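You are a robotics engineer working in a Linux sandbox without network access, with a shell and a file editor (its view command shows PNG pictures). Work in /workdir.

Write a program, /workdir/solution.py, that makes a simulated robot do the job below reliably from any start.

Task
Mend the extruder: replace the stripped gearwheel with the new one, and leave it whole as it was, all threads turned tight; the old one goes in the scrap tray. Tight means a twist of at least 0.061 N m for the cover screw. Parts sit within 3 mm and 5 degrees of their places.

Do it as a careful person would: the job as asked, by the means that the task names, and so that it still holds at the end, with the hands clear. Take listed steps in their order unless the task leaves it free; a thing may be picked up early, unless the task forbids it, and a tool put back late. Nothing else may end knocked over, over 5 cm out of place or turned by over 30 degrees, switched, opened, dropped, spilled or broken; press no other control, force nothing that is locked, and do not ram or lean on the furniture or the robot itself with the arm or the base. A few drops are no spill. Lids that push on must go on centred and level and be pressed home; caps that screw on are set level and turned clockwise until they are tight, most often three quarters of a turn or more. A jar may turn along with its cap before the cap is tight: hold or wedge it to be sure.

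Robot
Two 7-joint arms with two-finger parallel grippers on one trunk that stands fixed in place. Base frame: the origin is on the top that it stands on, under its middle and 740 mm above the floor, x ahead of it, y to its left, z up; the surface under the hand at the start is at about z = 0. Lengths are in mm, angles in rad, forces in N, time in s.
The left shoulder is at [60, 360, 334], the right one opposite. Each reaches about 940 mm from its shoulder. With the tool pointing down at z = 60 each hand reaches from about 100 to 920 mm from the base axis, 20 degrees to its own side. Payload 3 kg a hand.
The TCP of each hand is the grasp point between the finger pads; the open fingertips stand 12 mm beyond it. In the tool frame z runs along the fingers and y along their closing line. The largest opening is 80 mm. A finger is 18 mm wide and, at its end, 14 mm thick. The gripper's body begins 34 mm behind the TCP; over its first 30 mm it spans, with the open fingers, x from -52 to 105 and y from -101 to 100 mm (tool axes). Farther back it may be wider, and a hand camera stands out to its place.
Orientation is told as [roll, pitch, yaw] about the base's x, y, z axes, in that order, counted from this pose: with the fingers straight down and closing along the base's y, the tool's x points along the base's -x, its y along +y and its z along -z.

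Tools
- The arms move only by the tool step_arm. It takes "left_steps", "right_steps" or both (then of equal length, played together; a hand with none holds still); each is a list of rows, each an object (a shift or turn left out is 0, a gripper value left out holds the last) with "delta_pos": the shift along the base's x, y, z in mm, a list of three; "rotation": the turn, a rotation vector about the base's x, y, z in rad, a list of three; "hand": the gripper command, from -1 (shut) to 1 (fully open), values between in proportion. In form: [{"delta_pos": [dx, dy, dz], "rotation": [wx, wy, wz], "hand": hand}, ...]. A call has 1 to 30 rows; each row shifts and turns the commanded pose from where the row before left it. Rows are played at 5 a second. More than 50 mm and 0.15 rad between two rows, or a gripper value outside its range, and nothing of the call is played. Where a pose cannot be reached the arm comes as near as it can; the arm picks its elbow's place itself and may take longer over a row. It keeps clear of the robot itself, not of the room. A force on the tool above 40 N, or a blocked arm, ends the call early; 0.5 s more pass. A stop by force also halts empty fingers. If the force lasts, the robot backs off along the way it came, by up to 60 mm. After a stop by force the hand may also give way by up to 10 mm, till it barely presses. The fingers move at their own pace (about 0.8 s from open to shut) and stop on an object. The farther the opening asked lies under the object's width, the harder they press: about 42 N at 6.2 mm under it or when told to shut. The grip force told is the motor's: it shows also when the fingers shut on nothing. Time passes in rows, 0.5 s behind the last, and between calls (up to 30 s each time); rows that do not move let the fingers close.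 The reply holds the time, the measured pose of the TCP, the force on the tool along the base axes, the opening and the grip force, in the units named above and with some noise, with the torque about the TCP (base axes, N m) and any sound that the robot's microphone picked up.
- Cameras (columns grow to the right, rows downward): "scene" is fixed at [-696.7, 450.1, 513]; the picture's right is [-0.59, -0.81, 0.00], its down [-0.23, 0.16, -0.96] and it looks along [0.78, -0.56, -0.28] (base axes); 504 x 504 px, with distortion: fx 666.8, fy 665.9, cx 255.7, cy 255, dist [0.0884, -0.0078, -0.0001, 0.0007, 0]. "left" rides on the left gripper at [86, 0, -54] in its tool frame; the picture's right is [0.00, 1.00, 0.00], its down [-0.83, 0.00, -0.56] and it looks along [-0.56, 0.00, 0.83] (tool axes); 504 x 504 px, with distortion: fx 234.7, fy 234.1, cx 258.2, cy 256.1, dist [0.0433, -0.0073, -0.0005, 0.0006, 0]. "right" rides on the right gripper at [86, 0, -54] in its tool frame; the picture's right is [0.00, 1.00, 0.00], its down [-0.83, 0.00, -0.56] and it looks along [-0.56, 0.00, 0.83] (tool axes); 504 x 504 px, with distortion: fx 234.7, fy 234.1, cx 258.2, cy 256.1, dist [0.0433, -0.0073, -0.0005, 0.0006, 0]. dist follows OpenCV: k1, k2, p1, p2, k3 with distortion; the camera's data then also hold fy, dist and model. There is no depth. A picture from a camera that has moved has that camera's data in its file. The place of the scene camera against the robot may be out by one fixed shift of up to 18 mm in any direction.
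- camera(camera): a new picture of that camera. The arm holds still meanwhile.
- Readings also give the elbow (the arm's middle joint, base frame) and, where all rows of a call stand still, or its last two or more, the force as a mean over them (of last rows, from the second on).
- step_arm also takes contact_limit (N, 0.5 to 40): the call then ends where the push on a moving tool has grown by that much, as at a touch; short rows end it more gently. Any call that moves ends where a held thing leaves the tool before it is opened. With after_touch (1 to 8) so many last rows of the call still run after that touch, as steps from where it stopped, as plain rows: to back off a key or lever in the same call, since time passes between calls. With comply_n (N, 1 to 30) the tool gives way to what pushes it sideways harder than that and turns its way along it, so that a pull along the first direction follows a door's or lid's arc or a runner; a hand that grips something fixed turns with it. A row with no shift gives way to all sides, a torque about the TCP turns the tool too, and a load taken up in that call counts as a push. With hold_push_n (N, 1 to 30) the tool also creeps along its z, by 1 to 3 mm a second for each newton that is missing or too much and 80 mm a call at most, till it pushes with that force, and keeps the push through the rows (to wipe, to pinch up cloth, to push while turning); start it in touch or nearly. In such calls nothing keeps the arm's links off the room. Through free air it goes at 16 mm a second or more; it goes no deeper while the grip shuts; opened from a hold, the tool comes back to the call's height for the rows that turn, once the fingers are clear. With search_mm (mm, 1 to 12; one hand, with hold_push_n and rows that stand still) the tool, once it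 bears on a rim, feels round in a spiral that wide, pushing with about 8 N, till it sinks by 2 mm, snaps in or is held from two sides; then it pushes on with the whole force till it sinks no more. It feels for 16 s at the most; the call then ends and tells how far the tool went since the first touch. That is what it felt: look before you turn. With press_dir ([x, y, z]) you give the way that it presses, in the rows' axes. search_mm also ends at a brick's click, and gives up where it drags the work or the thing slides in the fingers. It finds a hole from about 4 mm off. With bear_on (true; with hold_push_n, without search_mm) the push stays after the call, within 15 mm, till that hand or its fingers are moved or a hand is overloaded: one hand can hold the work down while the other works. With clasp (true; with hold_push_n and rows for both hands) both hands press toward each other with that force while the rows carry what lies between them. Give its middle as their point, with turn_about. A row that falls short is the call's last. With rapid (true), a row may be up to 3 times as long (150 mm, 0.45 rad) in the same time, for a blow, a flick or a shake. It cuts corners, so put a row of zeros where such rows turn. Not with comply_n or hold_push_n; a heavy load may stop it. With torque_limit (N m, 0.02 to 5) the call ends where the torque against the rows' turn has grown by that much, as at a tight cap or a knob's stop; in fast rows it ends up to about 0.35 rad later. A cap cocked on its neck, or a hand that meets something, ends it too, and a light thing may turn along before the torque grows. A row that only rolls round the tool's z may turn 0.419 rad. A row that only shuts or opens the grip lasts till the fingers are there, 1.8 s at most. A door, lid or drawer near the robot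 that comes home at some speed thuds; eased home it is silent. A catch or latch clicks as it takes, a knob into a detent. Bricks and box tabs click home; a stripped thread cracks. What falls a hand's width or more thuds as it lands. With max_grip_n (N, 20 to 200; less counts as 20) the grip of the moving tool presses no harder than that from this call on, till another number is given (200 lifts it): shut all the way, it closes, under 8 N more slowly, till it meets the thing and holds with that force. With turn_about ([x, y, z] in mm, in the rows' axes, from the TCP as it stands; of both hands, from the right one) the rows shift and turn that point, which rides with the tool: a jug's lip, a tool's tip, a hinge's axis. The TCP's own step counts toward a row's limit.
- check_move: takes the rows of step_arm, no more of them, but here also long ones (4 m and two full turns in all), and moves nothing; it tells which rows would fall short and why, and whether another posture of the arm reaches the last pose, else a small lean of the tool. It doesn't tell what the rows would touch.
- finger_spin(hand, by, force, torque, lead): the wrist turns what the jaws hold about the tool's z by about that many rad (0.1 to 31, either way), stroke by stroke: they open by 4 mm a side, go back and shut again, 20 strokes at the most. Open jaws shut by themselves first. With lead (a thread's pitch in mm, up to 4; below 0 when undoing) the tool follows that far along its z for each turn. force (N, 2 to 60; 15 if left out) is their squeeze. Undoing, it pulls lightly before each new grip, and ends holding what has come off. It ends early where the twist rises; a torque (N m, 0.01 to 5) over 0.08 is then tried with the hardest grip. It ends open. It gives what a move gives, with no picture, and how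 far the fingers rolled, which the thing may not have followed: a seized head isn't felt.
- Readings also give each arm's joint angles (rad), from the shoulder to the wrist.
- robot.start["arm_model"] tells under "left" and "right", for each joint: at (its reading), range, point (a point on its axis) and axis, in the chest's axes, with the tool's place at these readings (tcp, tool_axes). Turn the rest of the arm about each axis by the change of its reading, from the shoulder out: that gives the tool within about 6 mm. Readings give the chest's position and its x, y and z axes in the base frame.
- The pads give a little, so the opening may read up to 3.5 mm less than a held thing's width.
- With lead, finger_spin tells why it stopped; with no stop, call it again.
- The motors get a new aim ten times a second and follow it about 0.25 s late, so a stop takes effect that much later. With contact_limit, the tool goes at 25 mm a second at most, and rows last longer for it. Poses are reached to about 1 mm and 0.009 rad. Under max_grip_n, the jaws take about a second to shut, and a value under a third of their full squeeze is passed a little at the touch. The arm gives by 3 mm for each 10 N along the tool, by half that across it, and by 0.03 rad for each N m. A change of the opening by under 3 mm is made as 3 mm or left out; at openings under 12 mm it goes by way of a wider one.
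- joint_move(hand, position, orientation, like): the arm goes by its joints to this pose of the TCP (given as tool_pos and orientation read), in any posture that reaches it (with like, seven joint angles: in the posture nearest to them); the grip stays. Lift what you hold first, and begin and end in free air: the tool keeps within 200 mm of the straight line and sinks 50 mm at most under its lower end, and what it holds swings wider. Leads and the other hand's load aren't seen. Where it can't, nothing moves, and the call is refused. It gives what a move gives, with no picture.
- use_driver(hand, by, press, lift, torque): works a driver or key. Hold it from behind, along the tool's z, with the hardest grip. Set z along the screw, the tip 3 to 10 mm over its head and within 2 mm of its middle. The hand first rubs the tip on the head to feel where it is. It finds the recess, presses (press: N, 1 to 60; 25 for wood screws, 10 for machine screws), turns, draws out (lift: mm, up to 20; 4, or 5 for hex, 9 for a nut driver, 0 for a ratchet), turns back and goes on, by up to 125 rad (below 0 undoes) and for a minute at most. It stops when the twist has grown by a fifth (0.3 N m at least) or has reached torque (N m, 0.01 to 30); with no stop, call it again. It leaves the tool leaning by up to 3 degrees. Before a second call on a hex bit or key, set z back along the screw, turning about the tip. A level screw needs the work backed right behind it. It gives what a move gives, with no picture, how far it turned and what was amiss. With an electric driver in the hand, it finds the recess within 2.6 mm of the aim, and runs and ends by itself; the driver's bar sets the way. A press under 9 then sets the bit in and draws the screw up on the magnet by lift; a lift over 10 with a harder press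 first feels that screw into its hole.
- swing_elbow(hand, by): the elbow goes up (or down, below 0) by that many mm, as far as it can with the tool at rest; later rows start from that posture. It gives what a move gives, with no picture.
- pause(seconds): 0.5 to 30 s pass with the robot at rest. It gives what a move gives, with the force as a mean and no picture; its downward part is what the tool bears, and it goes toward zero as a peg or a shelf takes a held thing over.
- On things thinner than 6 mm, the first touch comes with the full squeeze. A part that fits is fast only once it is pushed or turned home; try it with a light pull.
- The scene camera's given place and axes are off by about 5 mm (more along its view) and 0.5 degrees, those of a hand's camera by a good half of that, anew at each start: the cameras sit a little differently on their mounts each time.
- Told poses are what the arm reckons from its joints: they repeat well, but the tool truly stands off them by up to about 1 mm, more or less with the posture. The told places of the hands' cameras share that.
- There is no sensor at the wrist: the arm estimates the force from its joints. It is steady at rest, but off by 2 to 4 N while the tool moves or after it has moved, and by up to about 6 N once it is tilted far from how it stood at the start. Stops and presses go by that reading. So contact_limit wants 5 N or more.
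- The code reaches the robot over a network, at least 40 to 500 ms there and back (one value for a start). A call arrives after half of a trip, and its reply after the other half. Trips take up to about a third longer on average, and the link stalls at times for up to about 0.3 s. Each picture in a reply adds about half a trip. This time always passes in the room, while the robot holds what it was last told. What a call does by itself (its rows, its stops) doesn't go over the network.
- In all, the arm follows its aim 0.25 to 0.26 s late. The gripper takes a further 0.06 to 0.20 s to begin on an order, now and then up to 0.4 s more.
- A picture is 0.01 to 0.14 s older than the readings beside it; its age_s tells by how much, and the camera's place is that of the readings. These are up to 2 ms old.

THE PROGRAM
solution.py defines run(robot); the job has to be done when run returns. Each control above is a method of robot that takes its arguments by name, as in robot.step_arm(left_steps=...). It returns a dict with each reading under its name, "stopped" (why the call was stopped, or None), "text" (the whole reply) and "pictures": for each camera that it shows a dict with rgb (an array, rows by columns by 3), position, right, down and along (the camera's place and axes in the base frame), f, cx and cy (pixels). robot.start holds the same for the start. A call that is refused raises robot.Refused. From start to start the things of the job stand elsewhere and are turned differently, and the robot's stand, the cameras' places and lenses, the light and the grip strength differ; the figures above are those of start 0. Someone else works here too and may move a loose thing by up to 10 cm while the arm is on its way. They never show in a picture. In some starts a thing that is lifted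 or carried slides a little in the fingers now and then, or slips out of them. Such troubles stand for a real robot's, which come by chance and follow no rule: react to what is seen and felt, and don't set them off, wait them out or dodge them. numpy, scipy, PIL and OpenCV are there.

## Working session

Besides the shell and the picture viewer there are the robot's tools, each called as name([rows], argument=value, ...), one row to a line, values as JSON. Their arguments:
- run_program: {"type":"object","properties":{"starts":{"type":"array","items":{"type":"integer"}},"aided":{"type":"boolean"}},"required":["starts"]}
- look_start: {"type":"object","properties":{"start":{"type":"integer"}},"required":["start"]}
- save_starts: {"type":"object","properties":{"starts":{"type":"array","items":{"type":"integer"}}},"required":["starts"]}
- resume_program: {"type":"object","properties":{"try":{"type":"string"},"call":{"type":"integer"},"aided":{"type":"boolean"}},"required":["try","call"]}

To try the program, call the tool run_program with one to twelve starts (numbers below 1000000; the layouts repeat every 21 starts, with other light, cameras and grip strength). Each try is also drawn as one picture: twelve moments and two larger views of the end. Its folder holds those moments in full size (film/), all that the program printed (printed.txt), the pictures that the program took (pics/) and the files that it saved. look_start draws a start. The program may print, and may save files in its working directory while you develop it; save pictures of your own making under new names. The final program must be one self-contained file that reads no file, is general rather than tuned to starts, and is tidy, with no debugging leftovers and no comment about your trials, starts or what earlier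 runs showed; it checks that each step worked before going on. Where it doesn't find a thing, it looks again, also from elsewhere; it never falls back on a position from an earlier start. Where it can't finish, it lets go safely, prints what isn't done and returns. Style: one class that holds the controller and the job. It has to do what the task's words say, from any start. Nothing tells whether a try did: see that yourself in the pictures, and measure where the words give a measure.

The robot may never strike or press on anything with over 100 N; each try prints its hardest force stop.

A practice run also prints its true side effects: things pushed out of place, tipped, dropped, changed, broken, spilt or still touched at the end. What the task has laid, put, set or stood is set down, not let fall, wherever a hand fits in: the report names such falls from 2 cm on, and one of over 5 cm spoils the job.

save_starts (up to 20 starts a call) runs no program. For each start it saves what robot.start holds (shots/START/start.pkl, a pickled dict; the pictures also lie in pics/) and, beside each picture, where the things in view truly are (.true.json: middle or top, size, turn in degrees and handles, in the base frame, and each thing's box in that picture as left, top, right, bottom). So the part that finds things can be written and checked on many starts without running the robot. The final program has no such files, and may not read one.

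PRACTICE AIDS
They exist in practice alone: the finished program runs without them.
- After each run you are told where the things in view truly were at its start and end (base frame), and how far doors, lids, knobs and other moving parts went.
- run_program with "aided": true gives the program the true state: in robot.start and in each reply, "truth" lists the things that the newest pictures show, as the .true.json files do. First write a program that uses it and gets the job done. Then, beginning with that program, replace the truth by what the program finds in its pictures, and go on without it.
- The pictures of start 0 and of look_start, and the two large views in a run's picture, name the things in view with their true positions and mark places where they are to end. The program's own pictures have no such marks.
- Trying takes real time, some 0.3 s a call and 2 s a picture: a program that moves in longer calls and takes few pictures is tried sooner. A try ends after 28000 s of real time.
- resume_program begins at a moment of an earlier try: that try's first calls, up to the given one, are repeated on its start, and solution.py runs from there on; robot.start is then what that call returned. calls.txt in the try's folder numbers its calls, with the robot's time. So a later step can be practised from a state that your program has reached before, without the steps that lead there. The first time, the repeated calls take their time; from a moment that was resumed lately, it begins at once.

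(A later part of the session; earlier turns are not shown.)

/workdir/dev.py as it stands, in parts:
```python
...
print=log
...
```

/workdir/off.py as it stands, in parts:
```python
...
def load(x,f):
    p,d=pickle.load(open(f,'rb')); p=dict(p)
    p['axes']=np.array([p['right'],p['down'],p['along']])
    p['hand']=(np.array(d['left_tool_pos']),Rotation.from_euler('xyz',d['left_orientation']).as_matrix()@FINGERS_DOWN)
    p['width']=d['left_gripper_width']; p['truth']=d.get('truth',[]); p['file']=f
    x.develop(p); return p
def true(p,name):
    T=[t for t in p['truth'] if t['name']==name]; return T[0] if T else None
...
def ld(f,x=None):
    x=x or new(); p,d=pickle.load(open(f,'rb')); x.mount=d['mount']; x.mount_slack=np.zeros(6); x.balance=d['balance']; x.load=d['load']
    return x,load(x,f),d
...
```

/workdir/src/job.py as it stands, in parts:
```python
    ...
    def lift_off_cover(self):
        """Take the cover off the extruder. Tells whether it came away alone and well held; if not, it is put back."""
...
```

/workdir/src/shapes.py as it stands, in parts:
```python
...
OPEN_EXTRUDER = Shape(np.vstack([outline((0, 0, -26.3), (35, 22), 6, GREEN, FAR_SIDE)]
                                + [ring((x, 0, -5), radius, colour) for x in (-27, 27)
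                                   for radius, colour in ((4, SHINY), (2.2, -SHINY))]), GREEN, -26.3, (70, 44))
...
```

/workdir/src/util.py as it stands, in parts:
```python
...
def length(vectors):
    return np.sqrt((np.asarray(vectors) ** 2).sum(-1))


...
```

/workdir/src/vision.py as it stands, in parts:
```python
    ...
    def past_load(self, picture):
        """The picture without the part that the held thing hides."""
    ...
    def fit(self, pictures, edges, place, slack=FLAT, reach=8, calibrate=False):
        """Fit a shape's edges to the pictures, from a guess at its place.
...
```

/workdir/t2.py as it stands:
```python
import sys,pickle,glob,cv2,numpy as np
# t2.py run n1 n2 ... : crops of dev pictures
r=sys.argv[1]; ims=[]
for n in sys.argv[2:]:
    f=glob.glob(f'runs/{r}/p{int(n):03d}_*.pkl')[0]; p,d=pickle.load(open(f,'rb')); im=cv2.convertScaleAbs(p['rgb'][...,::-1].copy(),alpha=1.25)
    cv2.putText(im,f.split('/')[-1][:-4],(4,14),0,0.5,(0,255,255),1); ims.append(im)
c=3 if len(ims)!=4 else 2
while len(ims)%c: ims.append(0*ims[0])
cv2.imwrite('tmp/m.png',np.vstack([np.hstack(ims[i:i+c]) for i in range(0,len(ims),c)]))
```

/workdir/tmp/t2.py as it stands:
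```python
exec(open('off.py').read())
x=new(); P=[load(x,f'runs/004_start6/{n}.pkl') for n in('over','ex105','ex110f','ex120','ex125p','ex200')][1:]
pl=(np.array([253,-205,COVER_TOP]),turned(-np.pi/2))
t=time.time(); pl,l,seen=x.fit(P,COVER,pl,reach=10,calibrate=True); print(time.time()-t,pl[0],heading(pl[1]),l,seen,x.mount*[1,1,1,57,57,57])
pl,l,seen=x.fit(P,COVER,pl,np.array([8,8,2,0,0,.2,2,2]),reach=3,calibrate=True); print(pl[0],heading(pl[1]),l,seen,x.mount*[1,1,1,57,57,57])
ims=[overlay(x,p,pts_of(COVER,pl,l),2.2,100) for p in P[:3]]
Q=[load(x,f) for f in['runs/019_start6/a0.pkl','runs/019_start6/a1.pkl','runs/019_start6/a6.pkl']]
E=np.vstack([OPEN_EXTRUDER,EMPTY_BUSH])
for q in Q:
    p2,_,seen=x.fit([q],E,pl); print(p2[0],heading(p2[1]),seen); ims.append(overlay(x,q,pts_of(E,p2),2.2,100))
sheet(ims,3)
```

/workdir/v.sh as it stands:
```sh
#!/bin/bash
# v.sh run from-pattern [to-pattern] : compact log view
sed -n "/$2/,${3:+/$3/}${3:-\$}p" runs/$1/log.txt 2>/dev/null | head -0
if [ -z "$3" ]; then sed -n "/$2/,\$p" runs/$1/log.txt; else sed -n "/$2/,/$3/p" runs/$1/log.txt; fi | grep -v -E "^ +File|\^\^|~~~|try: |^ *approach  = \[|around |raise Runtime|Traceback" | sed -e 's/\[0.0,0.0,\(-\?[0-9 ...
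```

```bash
cd /workdir && for d in runs/04[01]_start* runs/038*; do echo -n "${d:5} "; awk '/> turn_screw/{c++} c==1' $d/log.txt | tr '\n' ' ' | grep -oE "\[[0-9]\.[0-9] -?[0-9.]+\]|scr\[[^ ]*,(7[6-9]|8[0-9])\]y[-0-9]*" | sed -E 's/\[([0-9.]+) .*/\1/; s/scr\[[-0-9]*,[-0-9]*,/z/' | tr '\n' ' '; echo -n ' | '; awk '/> turn_screw/{c++} c==2' $d/log.txt | sed '/> survey/,$d' | tr '\n' ' ' | grep -oE "\[[0-9]\.[0-9] -?[0-9.]+\]|scr\[[^ ]*,(7[6-9]|8[0-9])\]y[-0-9]*|\(1 [0-9.]*\)" | sed -E 's/\[([0-9.]+) .*/\1/; s/scr\[[-0-9]*,[-0-9]*,/z/' | tr '\n' ' '; echo; done | cut -c1-250
```

```text
040_start71 7.0 6.5 6.5 6.5 6.5 6.5 6.5 6.5 6.5 z80]y44  | (1 6.85) 7.0 6.5 6.5 6.5 6.5 6.5 6.5 6.5 z80]y44 z80]y-176 
040_start72 7.0 6.2 6.2 6.2 6.4 6.2 6.4 7.0 6.2 z80]y38  | (1 6.60) 7.0 7.0 7.0 7.0 7.0 7.0 6.2 6.2 z80]y38 z80]y108 
040_start74 7.0 6.3 6.3 6.3 6.3 6.3 6.3 6.3 6.3 z80]y40  | (1 6.72) 6.7 6.7 6.3 6.3 6.3 6.3 6.3 6.3 z80]y40 z80]y179 
040_start75 6.9 6.2 6.2 6.2 6.2 6.2 6.2 6.9 6.9 z80]y7  | (1 6.98) 6.9 6.2 6.6 6.2 6.2 6.7 6.2 6.2 6.9 z80]y7 z80]y-106 
040_start76 7.0 6.2 6.3 7.0 7.1 6.2 6.3 6.3 7.1 z80]y-34  | (1 6.48) 7.0 6.9 6.2 6.2 6.2 6.2 6.2 6.2 z80]y106 
040_start77 7.0 6.2 6.2 6.2 6.2 7.0 6.2 6.2 6.2 z80]y39  | (1 6.60) 7.0 7.0 7.0 6.7 6.2 6.2 6.2 6.2 z80]y40 z80]y111 
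040_start78 7.2 6.5 6.5 6.5 6.5 6.5 6.5 7.2 7.2 z80]y9  | (1 6.23) 7.2 6.5 6.5 6.5 6.5 6.5 6.5 6.5 z80]y10 z80]y95 
040_start86 6.2 6.2 6.2 6.2 6.2 6.2 6.2 6.4 6.2 6.2 6.2 6.2 6.2 6.4 6.2 6.2 6.2 6.2 6.2 6.4 6.2 z80]y-90  | (1 6.85) 6.9 6.2 6.9 6.2 6.9 6.2 7.0 6.2 7.0 z80]y-89 z80]y-179 
041_start107 6.2 6.2 6.2 6.2 6.2 6.2 6.2 6.2 6.2 6.2 6.2 6.2 6.2 6.2 6.2 6.2 6.2 6.2 6.2 6.2 z80]y152  | (1 7.10) 6.8 6.2 6.2 6.2 6.2 6.2 6.2 6.2 6.2 z80]y34 
041_start108 6.8 6.1 6.1 6.1 6.1 6.1 6.1 6.5 6.5 z80]y161  | (1 6.60) 6.8 6.1 6.1 6.1 6.1 6.1 6.1 6.1 z80]y162 z80]y171 
041_start79 6.7 6.2 6.2 6.2 6.2 6.2 6.2 6.2 6.2 z80]y37  | (1 5.73) 6.2 6.2 6.2 6.2 6.2 6.2 6.2 6.2 6.2 6.2 6.2 6.2 6.2 6.2 6.2 6.2 6.2 z80]y163 
041_start80 7.3 6.3 6.3 6.3 6.3 6.3 6.3 6.3 6.3 z80]y42  | (1 6.85) 6.9 6.3 6.3 6.3 6.3 6.3 6.3 6.3 z80]y42 z80]y-176 
041_start81 6.8 6.2 6.2 6.2 6.2 6.2 6.2 6.2 6.8 z80]y128  | (1 6.60) 6.8 6.8 6.8 6.8 6.8 6.8 6.8 6.8 z80]y128 z80]y133 
041_start82 7.0 7.0 6.7 6.7 7.0 7.0 6.7 7.0 7.0 z80]y-72  | (1 6.48) 6.4 7.0 6.7 7.0 7.0 6.1 6.1 6.1 6.4 6.7 6.4 6.1 6.1 6.1 6.1 6.7 6.4 7.0 7.0 7.0 7.0 z80]y-72 z80]y169 
041_start84 6.8 6.2 6.2 6.2 6.2 6.2 6.2 6.2 6.2 z80]y41  | (1 6.10) 6.2 6.2 6.2 6.2 6.2 6.2 6.2 6.2 6.2 6.2 6.2 6.2 6.2 6.2 6.2 6.2 6.2 6.2 6.2 6.2 z80]y40 z80]y149 
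041_start85 7.0 6.1 6.3 6.3 6.1 6.1 6.1 6.5 6.3 z80]y45  | (1 6.35) 7.0 6.1 6.3 6.1 6.1 6.1 6.1 6.3 z80]y45 z80]y106 
041_start88 7.0 6.5 6.5 6.2 6.2 6.2 6.5 6.2 6.2 z80]y43  | (1 6.98) 7.0 6.2 6.2 7.0 6.2 6.8 6.2 6.5 7.0 z80]y-108 
041_start89 6.7 6.0 6.0 6.0 6.2 6.0 6.0 6.2 6.9 z80]y55  | (1 6.48) 6.7 6.8 6.0 6.0 6.0 6.0 6.0 6.2 z80]y55 z80]y104 
041_start90 7.0 6.3 6.3 6.3 6.3 6.3 6.3 6.3 7.0 z80]y26  | (1 6.60) 6.8 7.0 6.8 6.8 6.3 6.3 6.3 6.3 z80]y26 z80]y112 
041_start91 7.3 6.3 7.3 7.3 6.6 6.3 6.3 6.6 7.3 z80]y-36  | (1 6.85) 7.3 6.3 7.3 6.3 7.3 6.3 7.3 6.3 7.3 z80]y-36 z80]y-175 
038_start44 6.2 6.2 6.2 6.2 6.2 6.2 6.2 6.2 6.2 6.2 6.2 6.2 6.2 6.2 6.2 6.2 6.2 6.2 6.2 6.2 6.2 z80]y-88  | (1 7.10) 6.9 6.7 6.2 6.3 6.2 6.4 6.9 6.9 6.2 z80]y-87 z80]y-21 
038_start58 6.7 6.0 6.2 6.0 6.0 6.0 6.0 6.0 6.0 z80]y37  | (1 6.48) 6.0 6.0 6.0 6.0 6.0 6.0 6.0 6.0 6.0 6.0 6.0 6.0 6.0 6.0 6.0 6.0 6.0 6.2 6.2 z80]y40 
038_start63 6.9 6.3 6.2 6.3 6.2 6.2 6.3 6.9 6.9 z80]y3  | (1 5.48) 6.2 6.2 6.2 6.2 6.2 6.2 6.2 6.2 6.2 6.2 6.2 6.2 6.2 6.2 6.2 6.2 6.2 z80]y3 z80]y156 
038_start73 7.0 6.2 6.2 6.2 6.2 6.4 6.2 6.2 6.4 z80]y44  | (1 6.60) 6.8 7.0 7.0 6.8 6.2 6.2 6.2 6.4 z80]y45 z80]y111 
```

```bash
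cd /workdir && W=260 ./v.sh 041_start108 'pic18' | head -24; python3 t2.py 041_start108 10 12 17 18
```

```text
pic18 t=260.7 [202.9,-153.8,104.0,-1.56,0] w=39.1 scr[203,-128,104]y162t13 old[203,-155,79]y-89t13 bod[203,-145,56]y-89t13
fit = (<[197.2,-146.3,78.3] -90.7> [0.21]) 
fit = (<[203.6,-151.6,106.3] -90.2> [0.07]) 
lift_off_cover = True 
> set_aside t=260.7 
! t=267.2 step_arm {'stopped': 'stopped in row 17 (left hand): the force on the tool passed its limit at 40 N (the readings are from after the stop); the commanded pose is now the measured one'} [301.5, -230.9, 66.3] [-1.1, 1.7, -0.4]
approach = None 
> pick_up_cover t=270.6 
> find_cover t=270.6 
> see_cover t=270.6 
pic19 t=272.4 [323.0,-231.1,70.3,0,0.2] w=55.9 cov[295,-227,72]y-1t3 scr[268,-227,82]y-107t3 scr[321,-228,82]y-102t3 old[300,-228,64]y-3t3 bod[295,-229,39]y-1t3 drv[264,-379,78]y-85t0
! t=277.9 step_arm {'stopped': 'stopped in row 20 (left hand): the force on the tool passed its limit at 40 N (the readings are from after the stop); the commanded pose is now the measured one'} [292.9, -250.5, 99.7] [-0.9, 0.5, 1.6]
! t=280.2 step_arm {'stopped': 'stopped in row 6 (left hand): the force on the tool passed its limit at 40 N (the readings are from after the stop); the commanded pose is now the measured one'} [282.7, -236.1, 91.5] [-1.0, 0.8, 1.7]
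! t=282.9 step_arm {'stopped': 'stopped in row 8 (left hand): the force on the tool passed its limit at 50 N (the readings are from after the stop); the commanded pose is now the measured one'} [281.3, -226.1, 90.4] [-2.2, -0.1, 1.7]
pic20 t=286.8 [292.3,-249.6,69.2,-2.0,0.2] w=54.0 cov[306,-231,73]y2t2 scr[279,-232,83]y-179t2 scr[333,-230,81]y-106t2 old[310,-231,64]y-3t2 bod[304,-231,39]y2t2 drv[264,-384,78]y-86t0
fit = (<[298.4,-235.6,8.7] [-48.4,-9.6,5.4]> [0.17,0.32]) 
fit = (<[304.2,-230.4,21.3] [56.1,17.4,-172.4]> [0.07,0.33]) 
see_cover = False 
> survey t=286.8 
pic21 t=292.8 [290.4,-59.5,379.7,0,0.45] w=53.6 cov[303,-227,72]y2t3 scr[276,-228,82]y-179t3 scr[330,-225,82]y-106t3 old[308,-227,64]y8t3 bod[303,-228,39]y2t3
pic22 t=295.8 [300.2,-300.3,344.9,0,0.35] w=53.6
pic23 t=302.1 [260.0,-180.2,380.0,-3.1,0.35] w=53.6
fit = (<[406.7,-308.1,54.5] [1.5,4.4,-85.0]> [0.41,0.65,0.34]) 
fit = (<[410.7,-308.6,56.1] [-50.6,-3.2,94.7]> [0.56,0.54,0.64]) 
```

View /workdir/tmp/m.png

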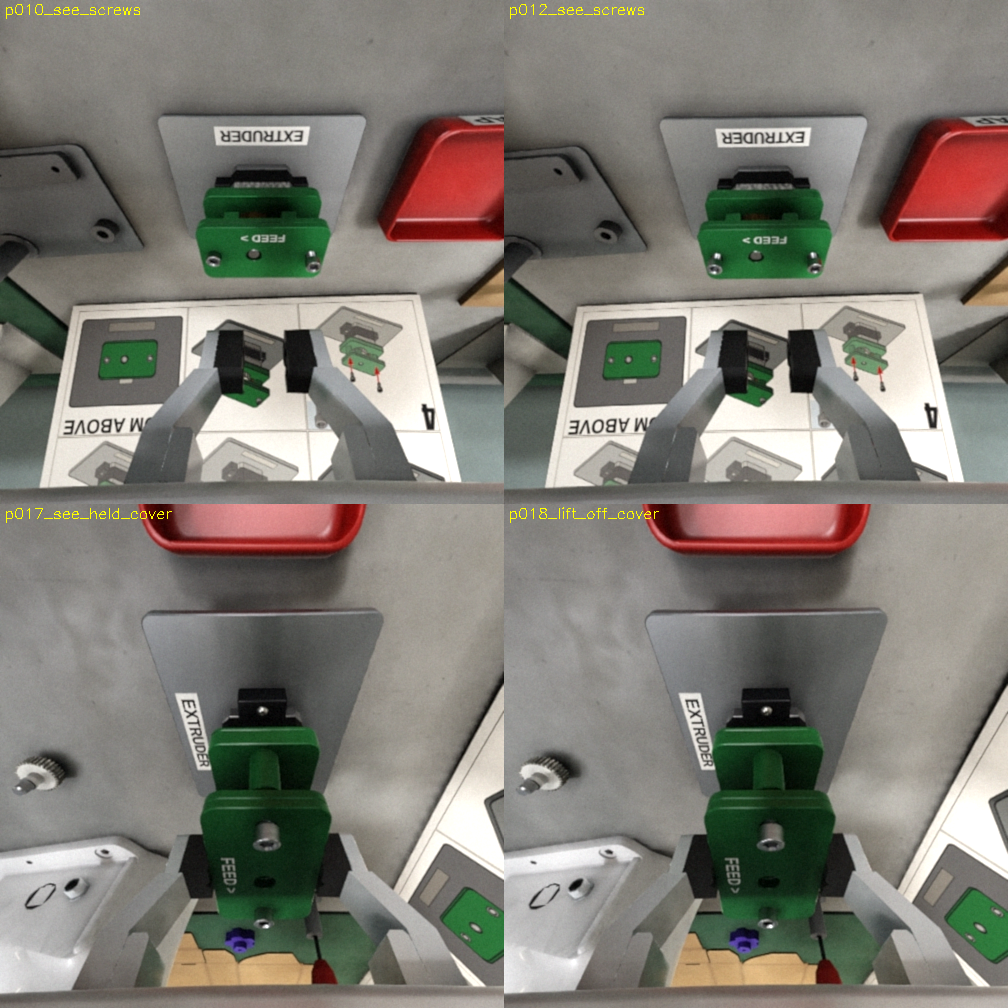

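```bash
cd /workdir && cat > t14.py <<'E'
exec(open('off.py').read())
for f in sorted(glob.glob('runs/03[6-9]*/*lift_off_cover.pkl')+glob.glob('runs/04*/*lift_off_cover.pkl')):
    x,p,d=ld(f); o,a=d['extruder']
    n=int(f.split('/')[-1][1:4]); d0=pickle.load(open(glob.glob(os.path.dirname(f)+f'/p{n-2:03d}*')[0],'rb'))[1]
    pl,seen=x.fit([x.past_load(p)],OPEN_EXTRUDER.edges,(o,a),[3,3,0,0,0,0.03],9)
    b=true(p,'extruder body')
    print(f[5:-24],'yaw %.1f'%d['yaw'],'F',d0['left_contact_force'][2],d['left_contact_force'][2],'T',np.round(np.array(d['left_torque'])-d0['left_torque'],2),'shift %.1f seen %.2f'%(length(pl[0]-o),seen[0]),b and b['tilt'])
E
python3 t14.py
```

```text
038_start44 yaw -3.1 F 1.1 -2.1 T [-0.04 -0.01 -0.06] shift 0.3 seen 0.48 0
038_start58 yaw -1.6 F 1.4 -2.2 T [ 0.02  0.   -0.33] shift 1.2 seen 0.57 0
038_start63 yaw -1.6 F -0.3 -1.5 T [ 0.32  0.   -0.08] shift 0.8 seen 0.66 0
038_start73 yaw -1.6 F 0.6 -0.7 T [-0.26 -0.06 -0.21] shift 1.0 seen 0.79 0
039_start64 yaw -1.5 F -0.6 -1.3 T [0.14 0.17 0.08] shift 0.9 seen 0.74 0
039_start65 yaw -3.1 F -1.0 -1.0 T [ 0.02  0.28 -0.07] shift 0.4 seen 0.43 0
039_start67 yaw -1.6 F -1.1 -2.2 T [ 0.19  0.15 -0.03] shift 1.4 seen 0.76 0
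039_start70 yaw -1.6 F 0.4 -1.0 T [-0.01  0.03 -0.12] shift 0.9 seen 0.80 0
040_start71 yaw -1.6 F 0.0 -1.7 T [ 0.31  0.08 -0.16] shift 1.1 seen 0.73 0
040_start72 yaw -1.6 F 2.1 0.1 T [-0.16  0.16 -0.29] shift 1.1 seen 0.72 0
040_start74 yaw -1.6 F -0.5 -0.6 T [ 0.07  0.56 -0.08] shift 0.7 seen 0.83 0
040_start75 yaw -1.6 F -0.3 -1.7 T [ 0.19  0.09 -0.32] shift 1.1 seen 0.66 0
040_start76 yaw -1.6 F 1.0 -1.5 T [-0.06  0.01 -0.03] shift 1.2 seen 0.77 0
040_start77 yaw -1.6 F 0.9 -0.5 T [-0.11 -0.02  0.  ] shift 1.0 seen 0.77 0
040_start78 yaw -1.6 F 0.1 -1.1 T [ 0.17 -0.02  0.08] shift 1.0 seen 0.73 0
040_start86 yaw -3.1 F -0.8 -1.0 T [ 0.2   0.05 -0.17] shift 0.3 seen 0.41 0
041_start107 yaw -3.1 F -1.0 -1.0 T [0.02 0.07 0.02] shift 0.9 seen 0.28 0
041_start108 yaw -1.6 F 0.5 -11.2 T [-0.02  0.16 -0.13] shift 8.6 seen 0.21 13
041_start79 yaw -1.6 F 0.9 -1.5 T [-0.17 -0.15  0.16] shift 0.9 seen 0.53 0
041_start80 yaw -1.6 F 0.7 -2.1 T [-0.01  0.08  0.  ] shift 0.9 seen 0.66 0
041_start81 yaw -1.5 F 0.4 -1.0 T [ 0.2  -0.14  0.05] shift 0.6 seen 0.78 0
041_start82 yaw -1.6 F -1.1 -1.1 T [ 0.26 -0.18 -0.04] shift 1.4 seen 0.75 0
041_start84 yaw -1.6 F 0.1 -1.0 T [ 0.02  0.01 -0.14] shift 1.2 seen 0.66 0
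041_start85 yaw -1.6 F -0.1 -1.0 T [-0.25  0.14  0.08] shift 0.9 seen 0.67 0
041_start88 yaw -1.6 F 0.4 -1.4 T [-0.02  0.02 -0.04] shift 0.9 seen 0.75 0
041_start89 yaw -1.6 F 0.2 -2.2 T [ 0.14  0.03 -0.04] shift 0.6 seen 0.74 0
041_start90 yaw -1.6 F -0.5 -2.1 T [ 0.05 -0.13 -0.46] shift 0.7 seen 0.73 0
041_start91 yaw -1.6 F -0.2 -0.8 T [-0.08 -0.05 -0.17] shift 1.1 seen 0.70 0
```

```bash
cd /workdir && W=210 ./v.sh 041_start107 '> put_on_cover' | head -42; echo; W=210 ./v.sh 041_start107 '> grip_cover' '> set_aside' | head -0; grep -n -B3 -A12 "> lift_off_cover" runs/041_start107/log.txt | cut -c1-250 | sed -n 4,16p
```

```text
> put_on_cover t=508.8 
pic50 t=512.1 [277.6,-369.5,107.2,0.42,0.2] w=37.4
fit = (<[257.9,-377.9,78.3] -90.0> [0.73]) 
> pick_up_cover t=512.1 
> find_cover t=512.1 
> see_cover t=512.1 
pic51 t=515.7 [161.1,-177.6,71.0,0.42,0.2] w=37.4
pic52 t=520.6 [144.9,-196.5,74.2,-1.19,0] w=37.4
fit = (<[141.3,-186.1,16.1] [-0.2,0,0.8]> [0.87,0.9]) 
fit = (<[141.3,-186.1,16.1] [0.3,0.1,-179.2]> [0.73,0.75]) 
see_cover = True 
> grip_cover t=520.6 
pic53 t=526.4 [148.8,-185.9,42.4,-3.12,-0.1] w=56.6
fit = (<[141.7,-186.0,16.1] [-0.2,0,0.8]> [0.7]) 
lower ([149.72,-185.91,14.43,-3.13,-0.1]) = -0.13 
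hold = True 
grip_cover = True 
pic54 t=532.6 [149.8,-185.8,42.3,-3.11,-0.1] w=39.4 cov[141,-186,36]y1t0 scr[114,-186,41]y-117t0 scr[168,-185,41]y124t0
fit = (<[141.3,-186.1,43.8] [0.3,0.2,1.2]> [0.35]) 
fit = (<[140.9,-186.2,43.7] [0.3,0.3,0.8]> [0.37]) 
fit = (<[141.2,-186.0,38.5] [-9.9,2.7,3.0]> [0.18]) 
fit = (<[142.8,-185.6,32.3] [2.3,-0.1,1.6]> [0.08]) 
see_held_cover () = 0.04 
pick_up_cover = True 
approach = None 
> set_aside t=532.6 
pic55 t=539.0 [148.5,-171.7,37.9,-2.34,-0.1] w=39.4 cov[142,-178,32]y45t0 scr[123,-197,37]y-73t0 scr[161,-158,37]y169t0
fit = (<[141.8,-178.4,39.8] [0.3,0.2,45.4]> [0.42]) 
fit = (<[141.7,-178.4,39.7] [0.3,0.3,45.4]> [0.42]) 
fit = (<[140.9,-178.0,34.1] [9.6,3.3,45.3]> [0.23]) 
fit = (<[145.6,-177.4,26.6] [-0.8,5.5,45.1]> [0.05]) 
see_held_cover () = -0.32 
! t=544.5 step_arm {'stopped': "stopped in row 15 (left hand): touch"} [148.9, -172.2, 14.5] [-0.9, 2.4, 2.5]
lower ([148.51,-171.7,14.18,-2.34,-0.1] 8 12) = 0.32 
set_aside = <[142.2,-178.9,16.4] [0.3,0.2,45.9]> cpu 4
> fit_new_gear t=547.4 
pic56 t=551.1 [250.0,-384.7,109.5,-2.38,0] w=56.4 cov[143,-178,8]y46t0 scr[124,-198,13]y-72t0 scr[161,-159,13]y170t0
fit = (<[257.8,-378.1,78.3] -90.4> [0.52]) 
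> survey t=551.1 
pic57 t=556.3 [290.3,-60.2,379.8,0.01,0.45] w=56.4
pic58 t=559.0 [300.4,-300.1,344.7,0.02,0.35] w=56.4
pic59 t=565.1 [259.6,-180.3,380.6,-3.08,0.35] w=56.4

90:  > lift_off_cover call 220 t=356.7 
91-    > grip_cover call 220 t=356.7 
92-    ! call 222 t=360.5 check_move {'left hand would fall short': "row 12, 13 (row 12: the arm would meet the robot's body; short by 5.0 mm and 0.017 rad; no clear posture reaches the last pose from here; it does with the tool turned b
93-    ! call 223 t=360.5 check_move {'left hand would fall short': "row 12, 13 (row 12: the arm would meet the robot's body; short by 6.0 mm and 0.035 rad; no clear posture reaches the last pose from here; it does with the tool turned b
94-      approach  = None 
95-      approach  = [257.62,-377.89,75.8,-3.14,-0.0] 
96-      pic27 call 227 t=365.7 [257.7,-376.9,103.2,-3.13,0.0] w=80.0
97-      fit  = (<[257.7,-377.9,78.3] [0.0,0.0,-89.6]> [0.34]) 
98-      lower ([257.72,-377.89,75.8,-3.13,-0.0]) = -0.40 
99-      hold  = True 
100-    grip_cover  = True 
101-      pic28 call 233 t=374.6 [257.5,-377.6,104.4,-3.12,0.0] w=69.4 cov[257,-378,99]y-90t0 scr[257,-351,105]y152t0 scr[257,-405,105]y34t0
102-      fit  = (<[256.6,-378.1,107.1] [-0.0,-0.1,-89.2]> [0.17]) 
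```

```bash
cd /workdir && W=210 ./v.sh 041_start85 '> fit_new_gear' | sed -n 1,75p | grep -v "^!"
```

```text
> fit_new_gear t=298.8 
pic29 t=303.3 [239.9,-183.4,101.2,-2.0,0.4] w=36.7
fit = (<[252.8,-153.6,78.3] -89.9> [0.86]) 
> find_gear t=303.3 (new gearwheel)
pic30 t=305.9 [324.8,-305.1,93.3,-2.0,0.4] w=36.7
pic31 t=308.4 [328.5,-288.8,69.1,-2.4,0] w=36.7
fit_gear = (<[337.2,-281.2,-0.3] [0,2.5,-153.5]> 1.36) 
fit_gear = (<[343.9,-274.7,1.8] [0,31.9,-137.0]> 0.89) cpu 3
fit_gear = (<[338.0,-271.4,15.7] [-180.0,64.4,82.8]> 0.64) cpu 3
fit_gear = (<[334.1,-271.6,8.8] [0,77.2,-82.6]> 0.55) cpu 3
pic32 t=324.7 [303.2,-256.5,53.1,-3.8,0.6] w=36.7
pic33 t=328.7 [327.5,-276.2,69.4,-3.8,0] w=36.7
fit_gear = (<[336.1,-280.8,0.4] [0,1.7,-39.6]> 1.49) 
brownness = 0.06390339 
> grip_gear t=328.7 
pic34 t=343.7 [336.7,-280.4,48.3,-0.3,0] w=36.7
fit_gear = (<[336.9,-281.5,0.4] 0> 1.85) 
fit_gear = (<[336.5,-281.1,0.5] 0> 1.51) 
lower ([336.45,-281.15,20.96,-0.3,0]) = 0.34 
hold = True 
pic35 t=350.2 [336.8,-281.0,21.0,-0.3,0] w=23.6 new[337,-281,16]y-37t0
fit_gear = (<[335.3,-280.6,-0.6] [0,6.8,-17.0]> 2.03) 
sight_held_gear = [0.21,10.68,0.12,2.03] 
grip_gear = True cpu 7
> insert_gear t=353.6 
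pic36 t=357.9 [252.9,-159.3,104.6,-1.57,0] w=23.6 new[253,-160,99]y-110t0
fit = (<[252.6,-153.6,78.3] -89.9> [0.72]) 
pic37 t=357.9 [252.9,-159.3,104.6,-1.57,0] w=23.6
fit_gear = (<[252.7,-162.5,82.7] [0,1.4,85.2]> 1.76) 
sight_held_gear = [-2.96,10.93,-0.03,1.76] 
> feel_home t=360.7 
lower ([252.72,-157.19,67.1,-1.57,0.15] 2 11) = 6.80 
lower ([252.72,-156.39,67.1,-1.57,0.15] 2 11) = 7.70 
lower ([252.12,-157.19,67.1,-1.57,0.15] 2 11) = 7.10 
lower ([252.52,-155.79,67.1,-1.57,0.15] 2 11) = 8.00 
lower ([252.72,-158.79,67.1,-1.57,0.15] 2 11) = 6.60 
lower ([251.92,-156.59,67.1,-1.57,0.15] 2 11) = 7.70 
lower ([252.72,-154.99,67.1,-1.57,0.15] 2 11) = 7.90 
lower ([251.92,-158.79,67.1,-1.57,0.15] 2 11) = 7.00 
lower ([253.72,-158.39,67.1,-1.57,0.15] 2 11) = 7.00 
lower ([253.12,-154.79,67.1,-1.57,0.15] 2 11) = 8.00 
feel_home = False 
insert_gear = False 
> set_aside t=400.9 
pic38 t=407.1 [156.6,-72.7,44.4,-0.78,0.14] w=24.0 new[156,-73,39]y-66t10
fit_gear = (<[155.6,-71.4,23.7] [0,7.9,-45.5]> 1.76) 
sight_held_gear = [-1.26,9.71,-0.01,1.76] 
lower ([156.37,-72.42,19.65,-0.78,0.13] 8 12) = 1.65 
set_aside = <[156.3,-72.3,1.7] [0.1,0,-44.2]> cpu 3
pic39 t=418.3 [274.9,-176.5,101.1,-0.79,0.4] w=36.9 new[134,-45,14]y-66t36
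fit = (<[252.9,-153.8,78.3] -90.0> [0.89]) 
> find_gear t=418.3 (new gearwheel)
pic40 t=421.0 [185.5,-102.1,88.5,-0.79,0.6] w=36.9 new[128,-37,14]y-66t36
pic41 t=423.0 [171.8,-88.1,68.1,-0.79,0.2] w=36.9 new[123,-31,14]y-66t36
fit_gear = (<[158.7,-78.9,2.1] [0,0.4,87.9]> 0.11) 
fit_gear = (<[140.1,-62.2,10.8] [0,38.4,-1.8]> 0.19) cpu 4
fit_gear = (<[155.7,-62.4,25.5] [180.0,60.4,4.3]> 0.21) cpu 3
fit_gear = (<[136.6,-64.9,13.1] [0,74.3,10.2]> 0.16) cpu 3
> survey t=423.0 
pic42 t=437.9 [290.0,-59.2,380.5,0.01,0.45] w=36.9 new[88,14,14]y-66t36
pic43 t=440.4 [299.5,-300.8,345.2,0,0.35] w=36.9 new[82,22,14]y-66t36
pic44 t=446.4 [260.1,-179.8,380.3,-3.09,0.34] w=36.9 new[68,40,14]y-66t36
gear_spots = ([248.0,-2.0,11.0] [90.0,8.0,11.0] [250.0,-104.0,11.0] [186.0,-160.0,11.0] [82.0,30.0,11.0] [218.0,-136.0,11.0] [218.0,-172.0,11.0]) 
pic45 t=452.3 [215.8,-6.2,59.8,-3.0,0.4] w=36.9 new[54,58,14]y-66t36
```

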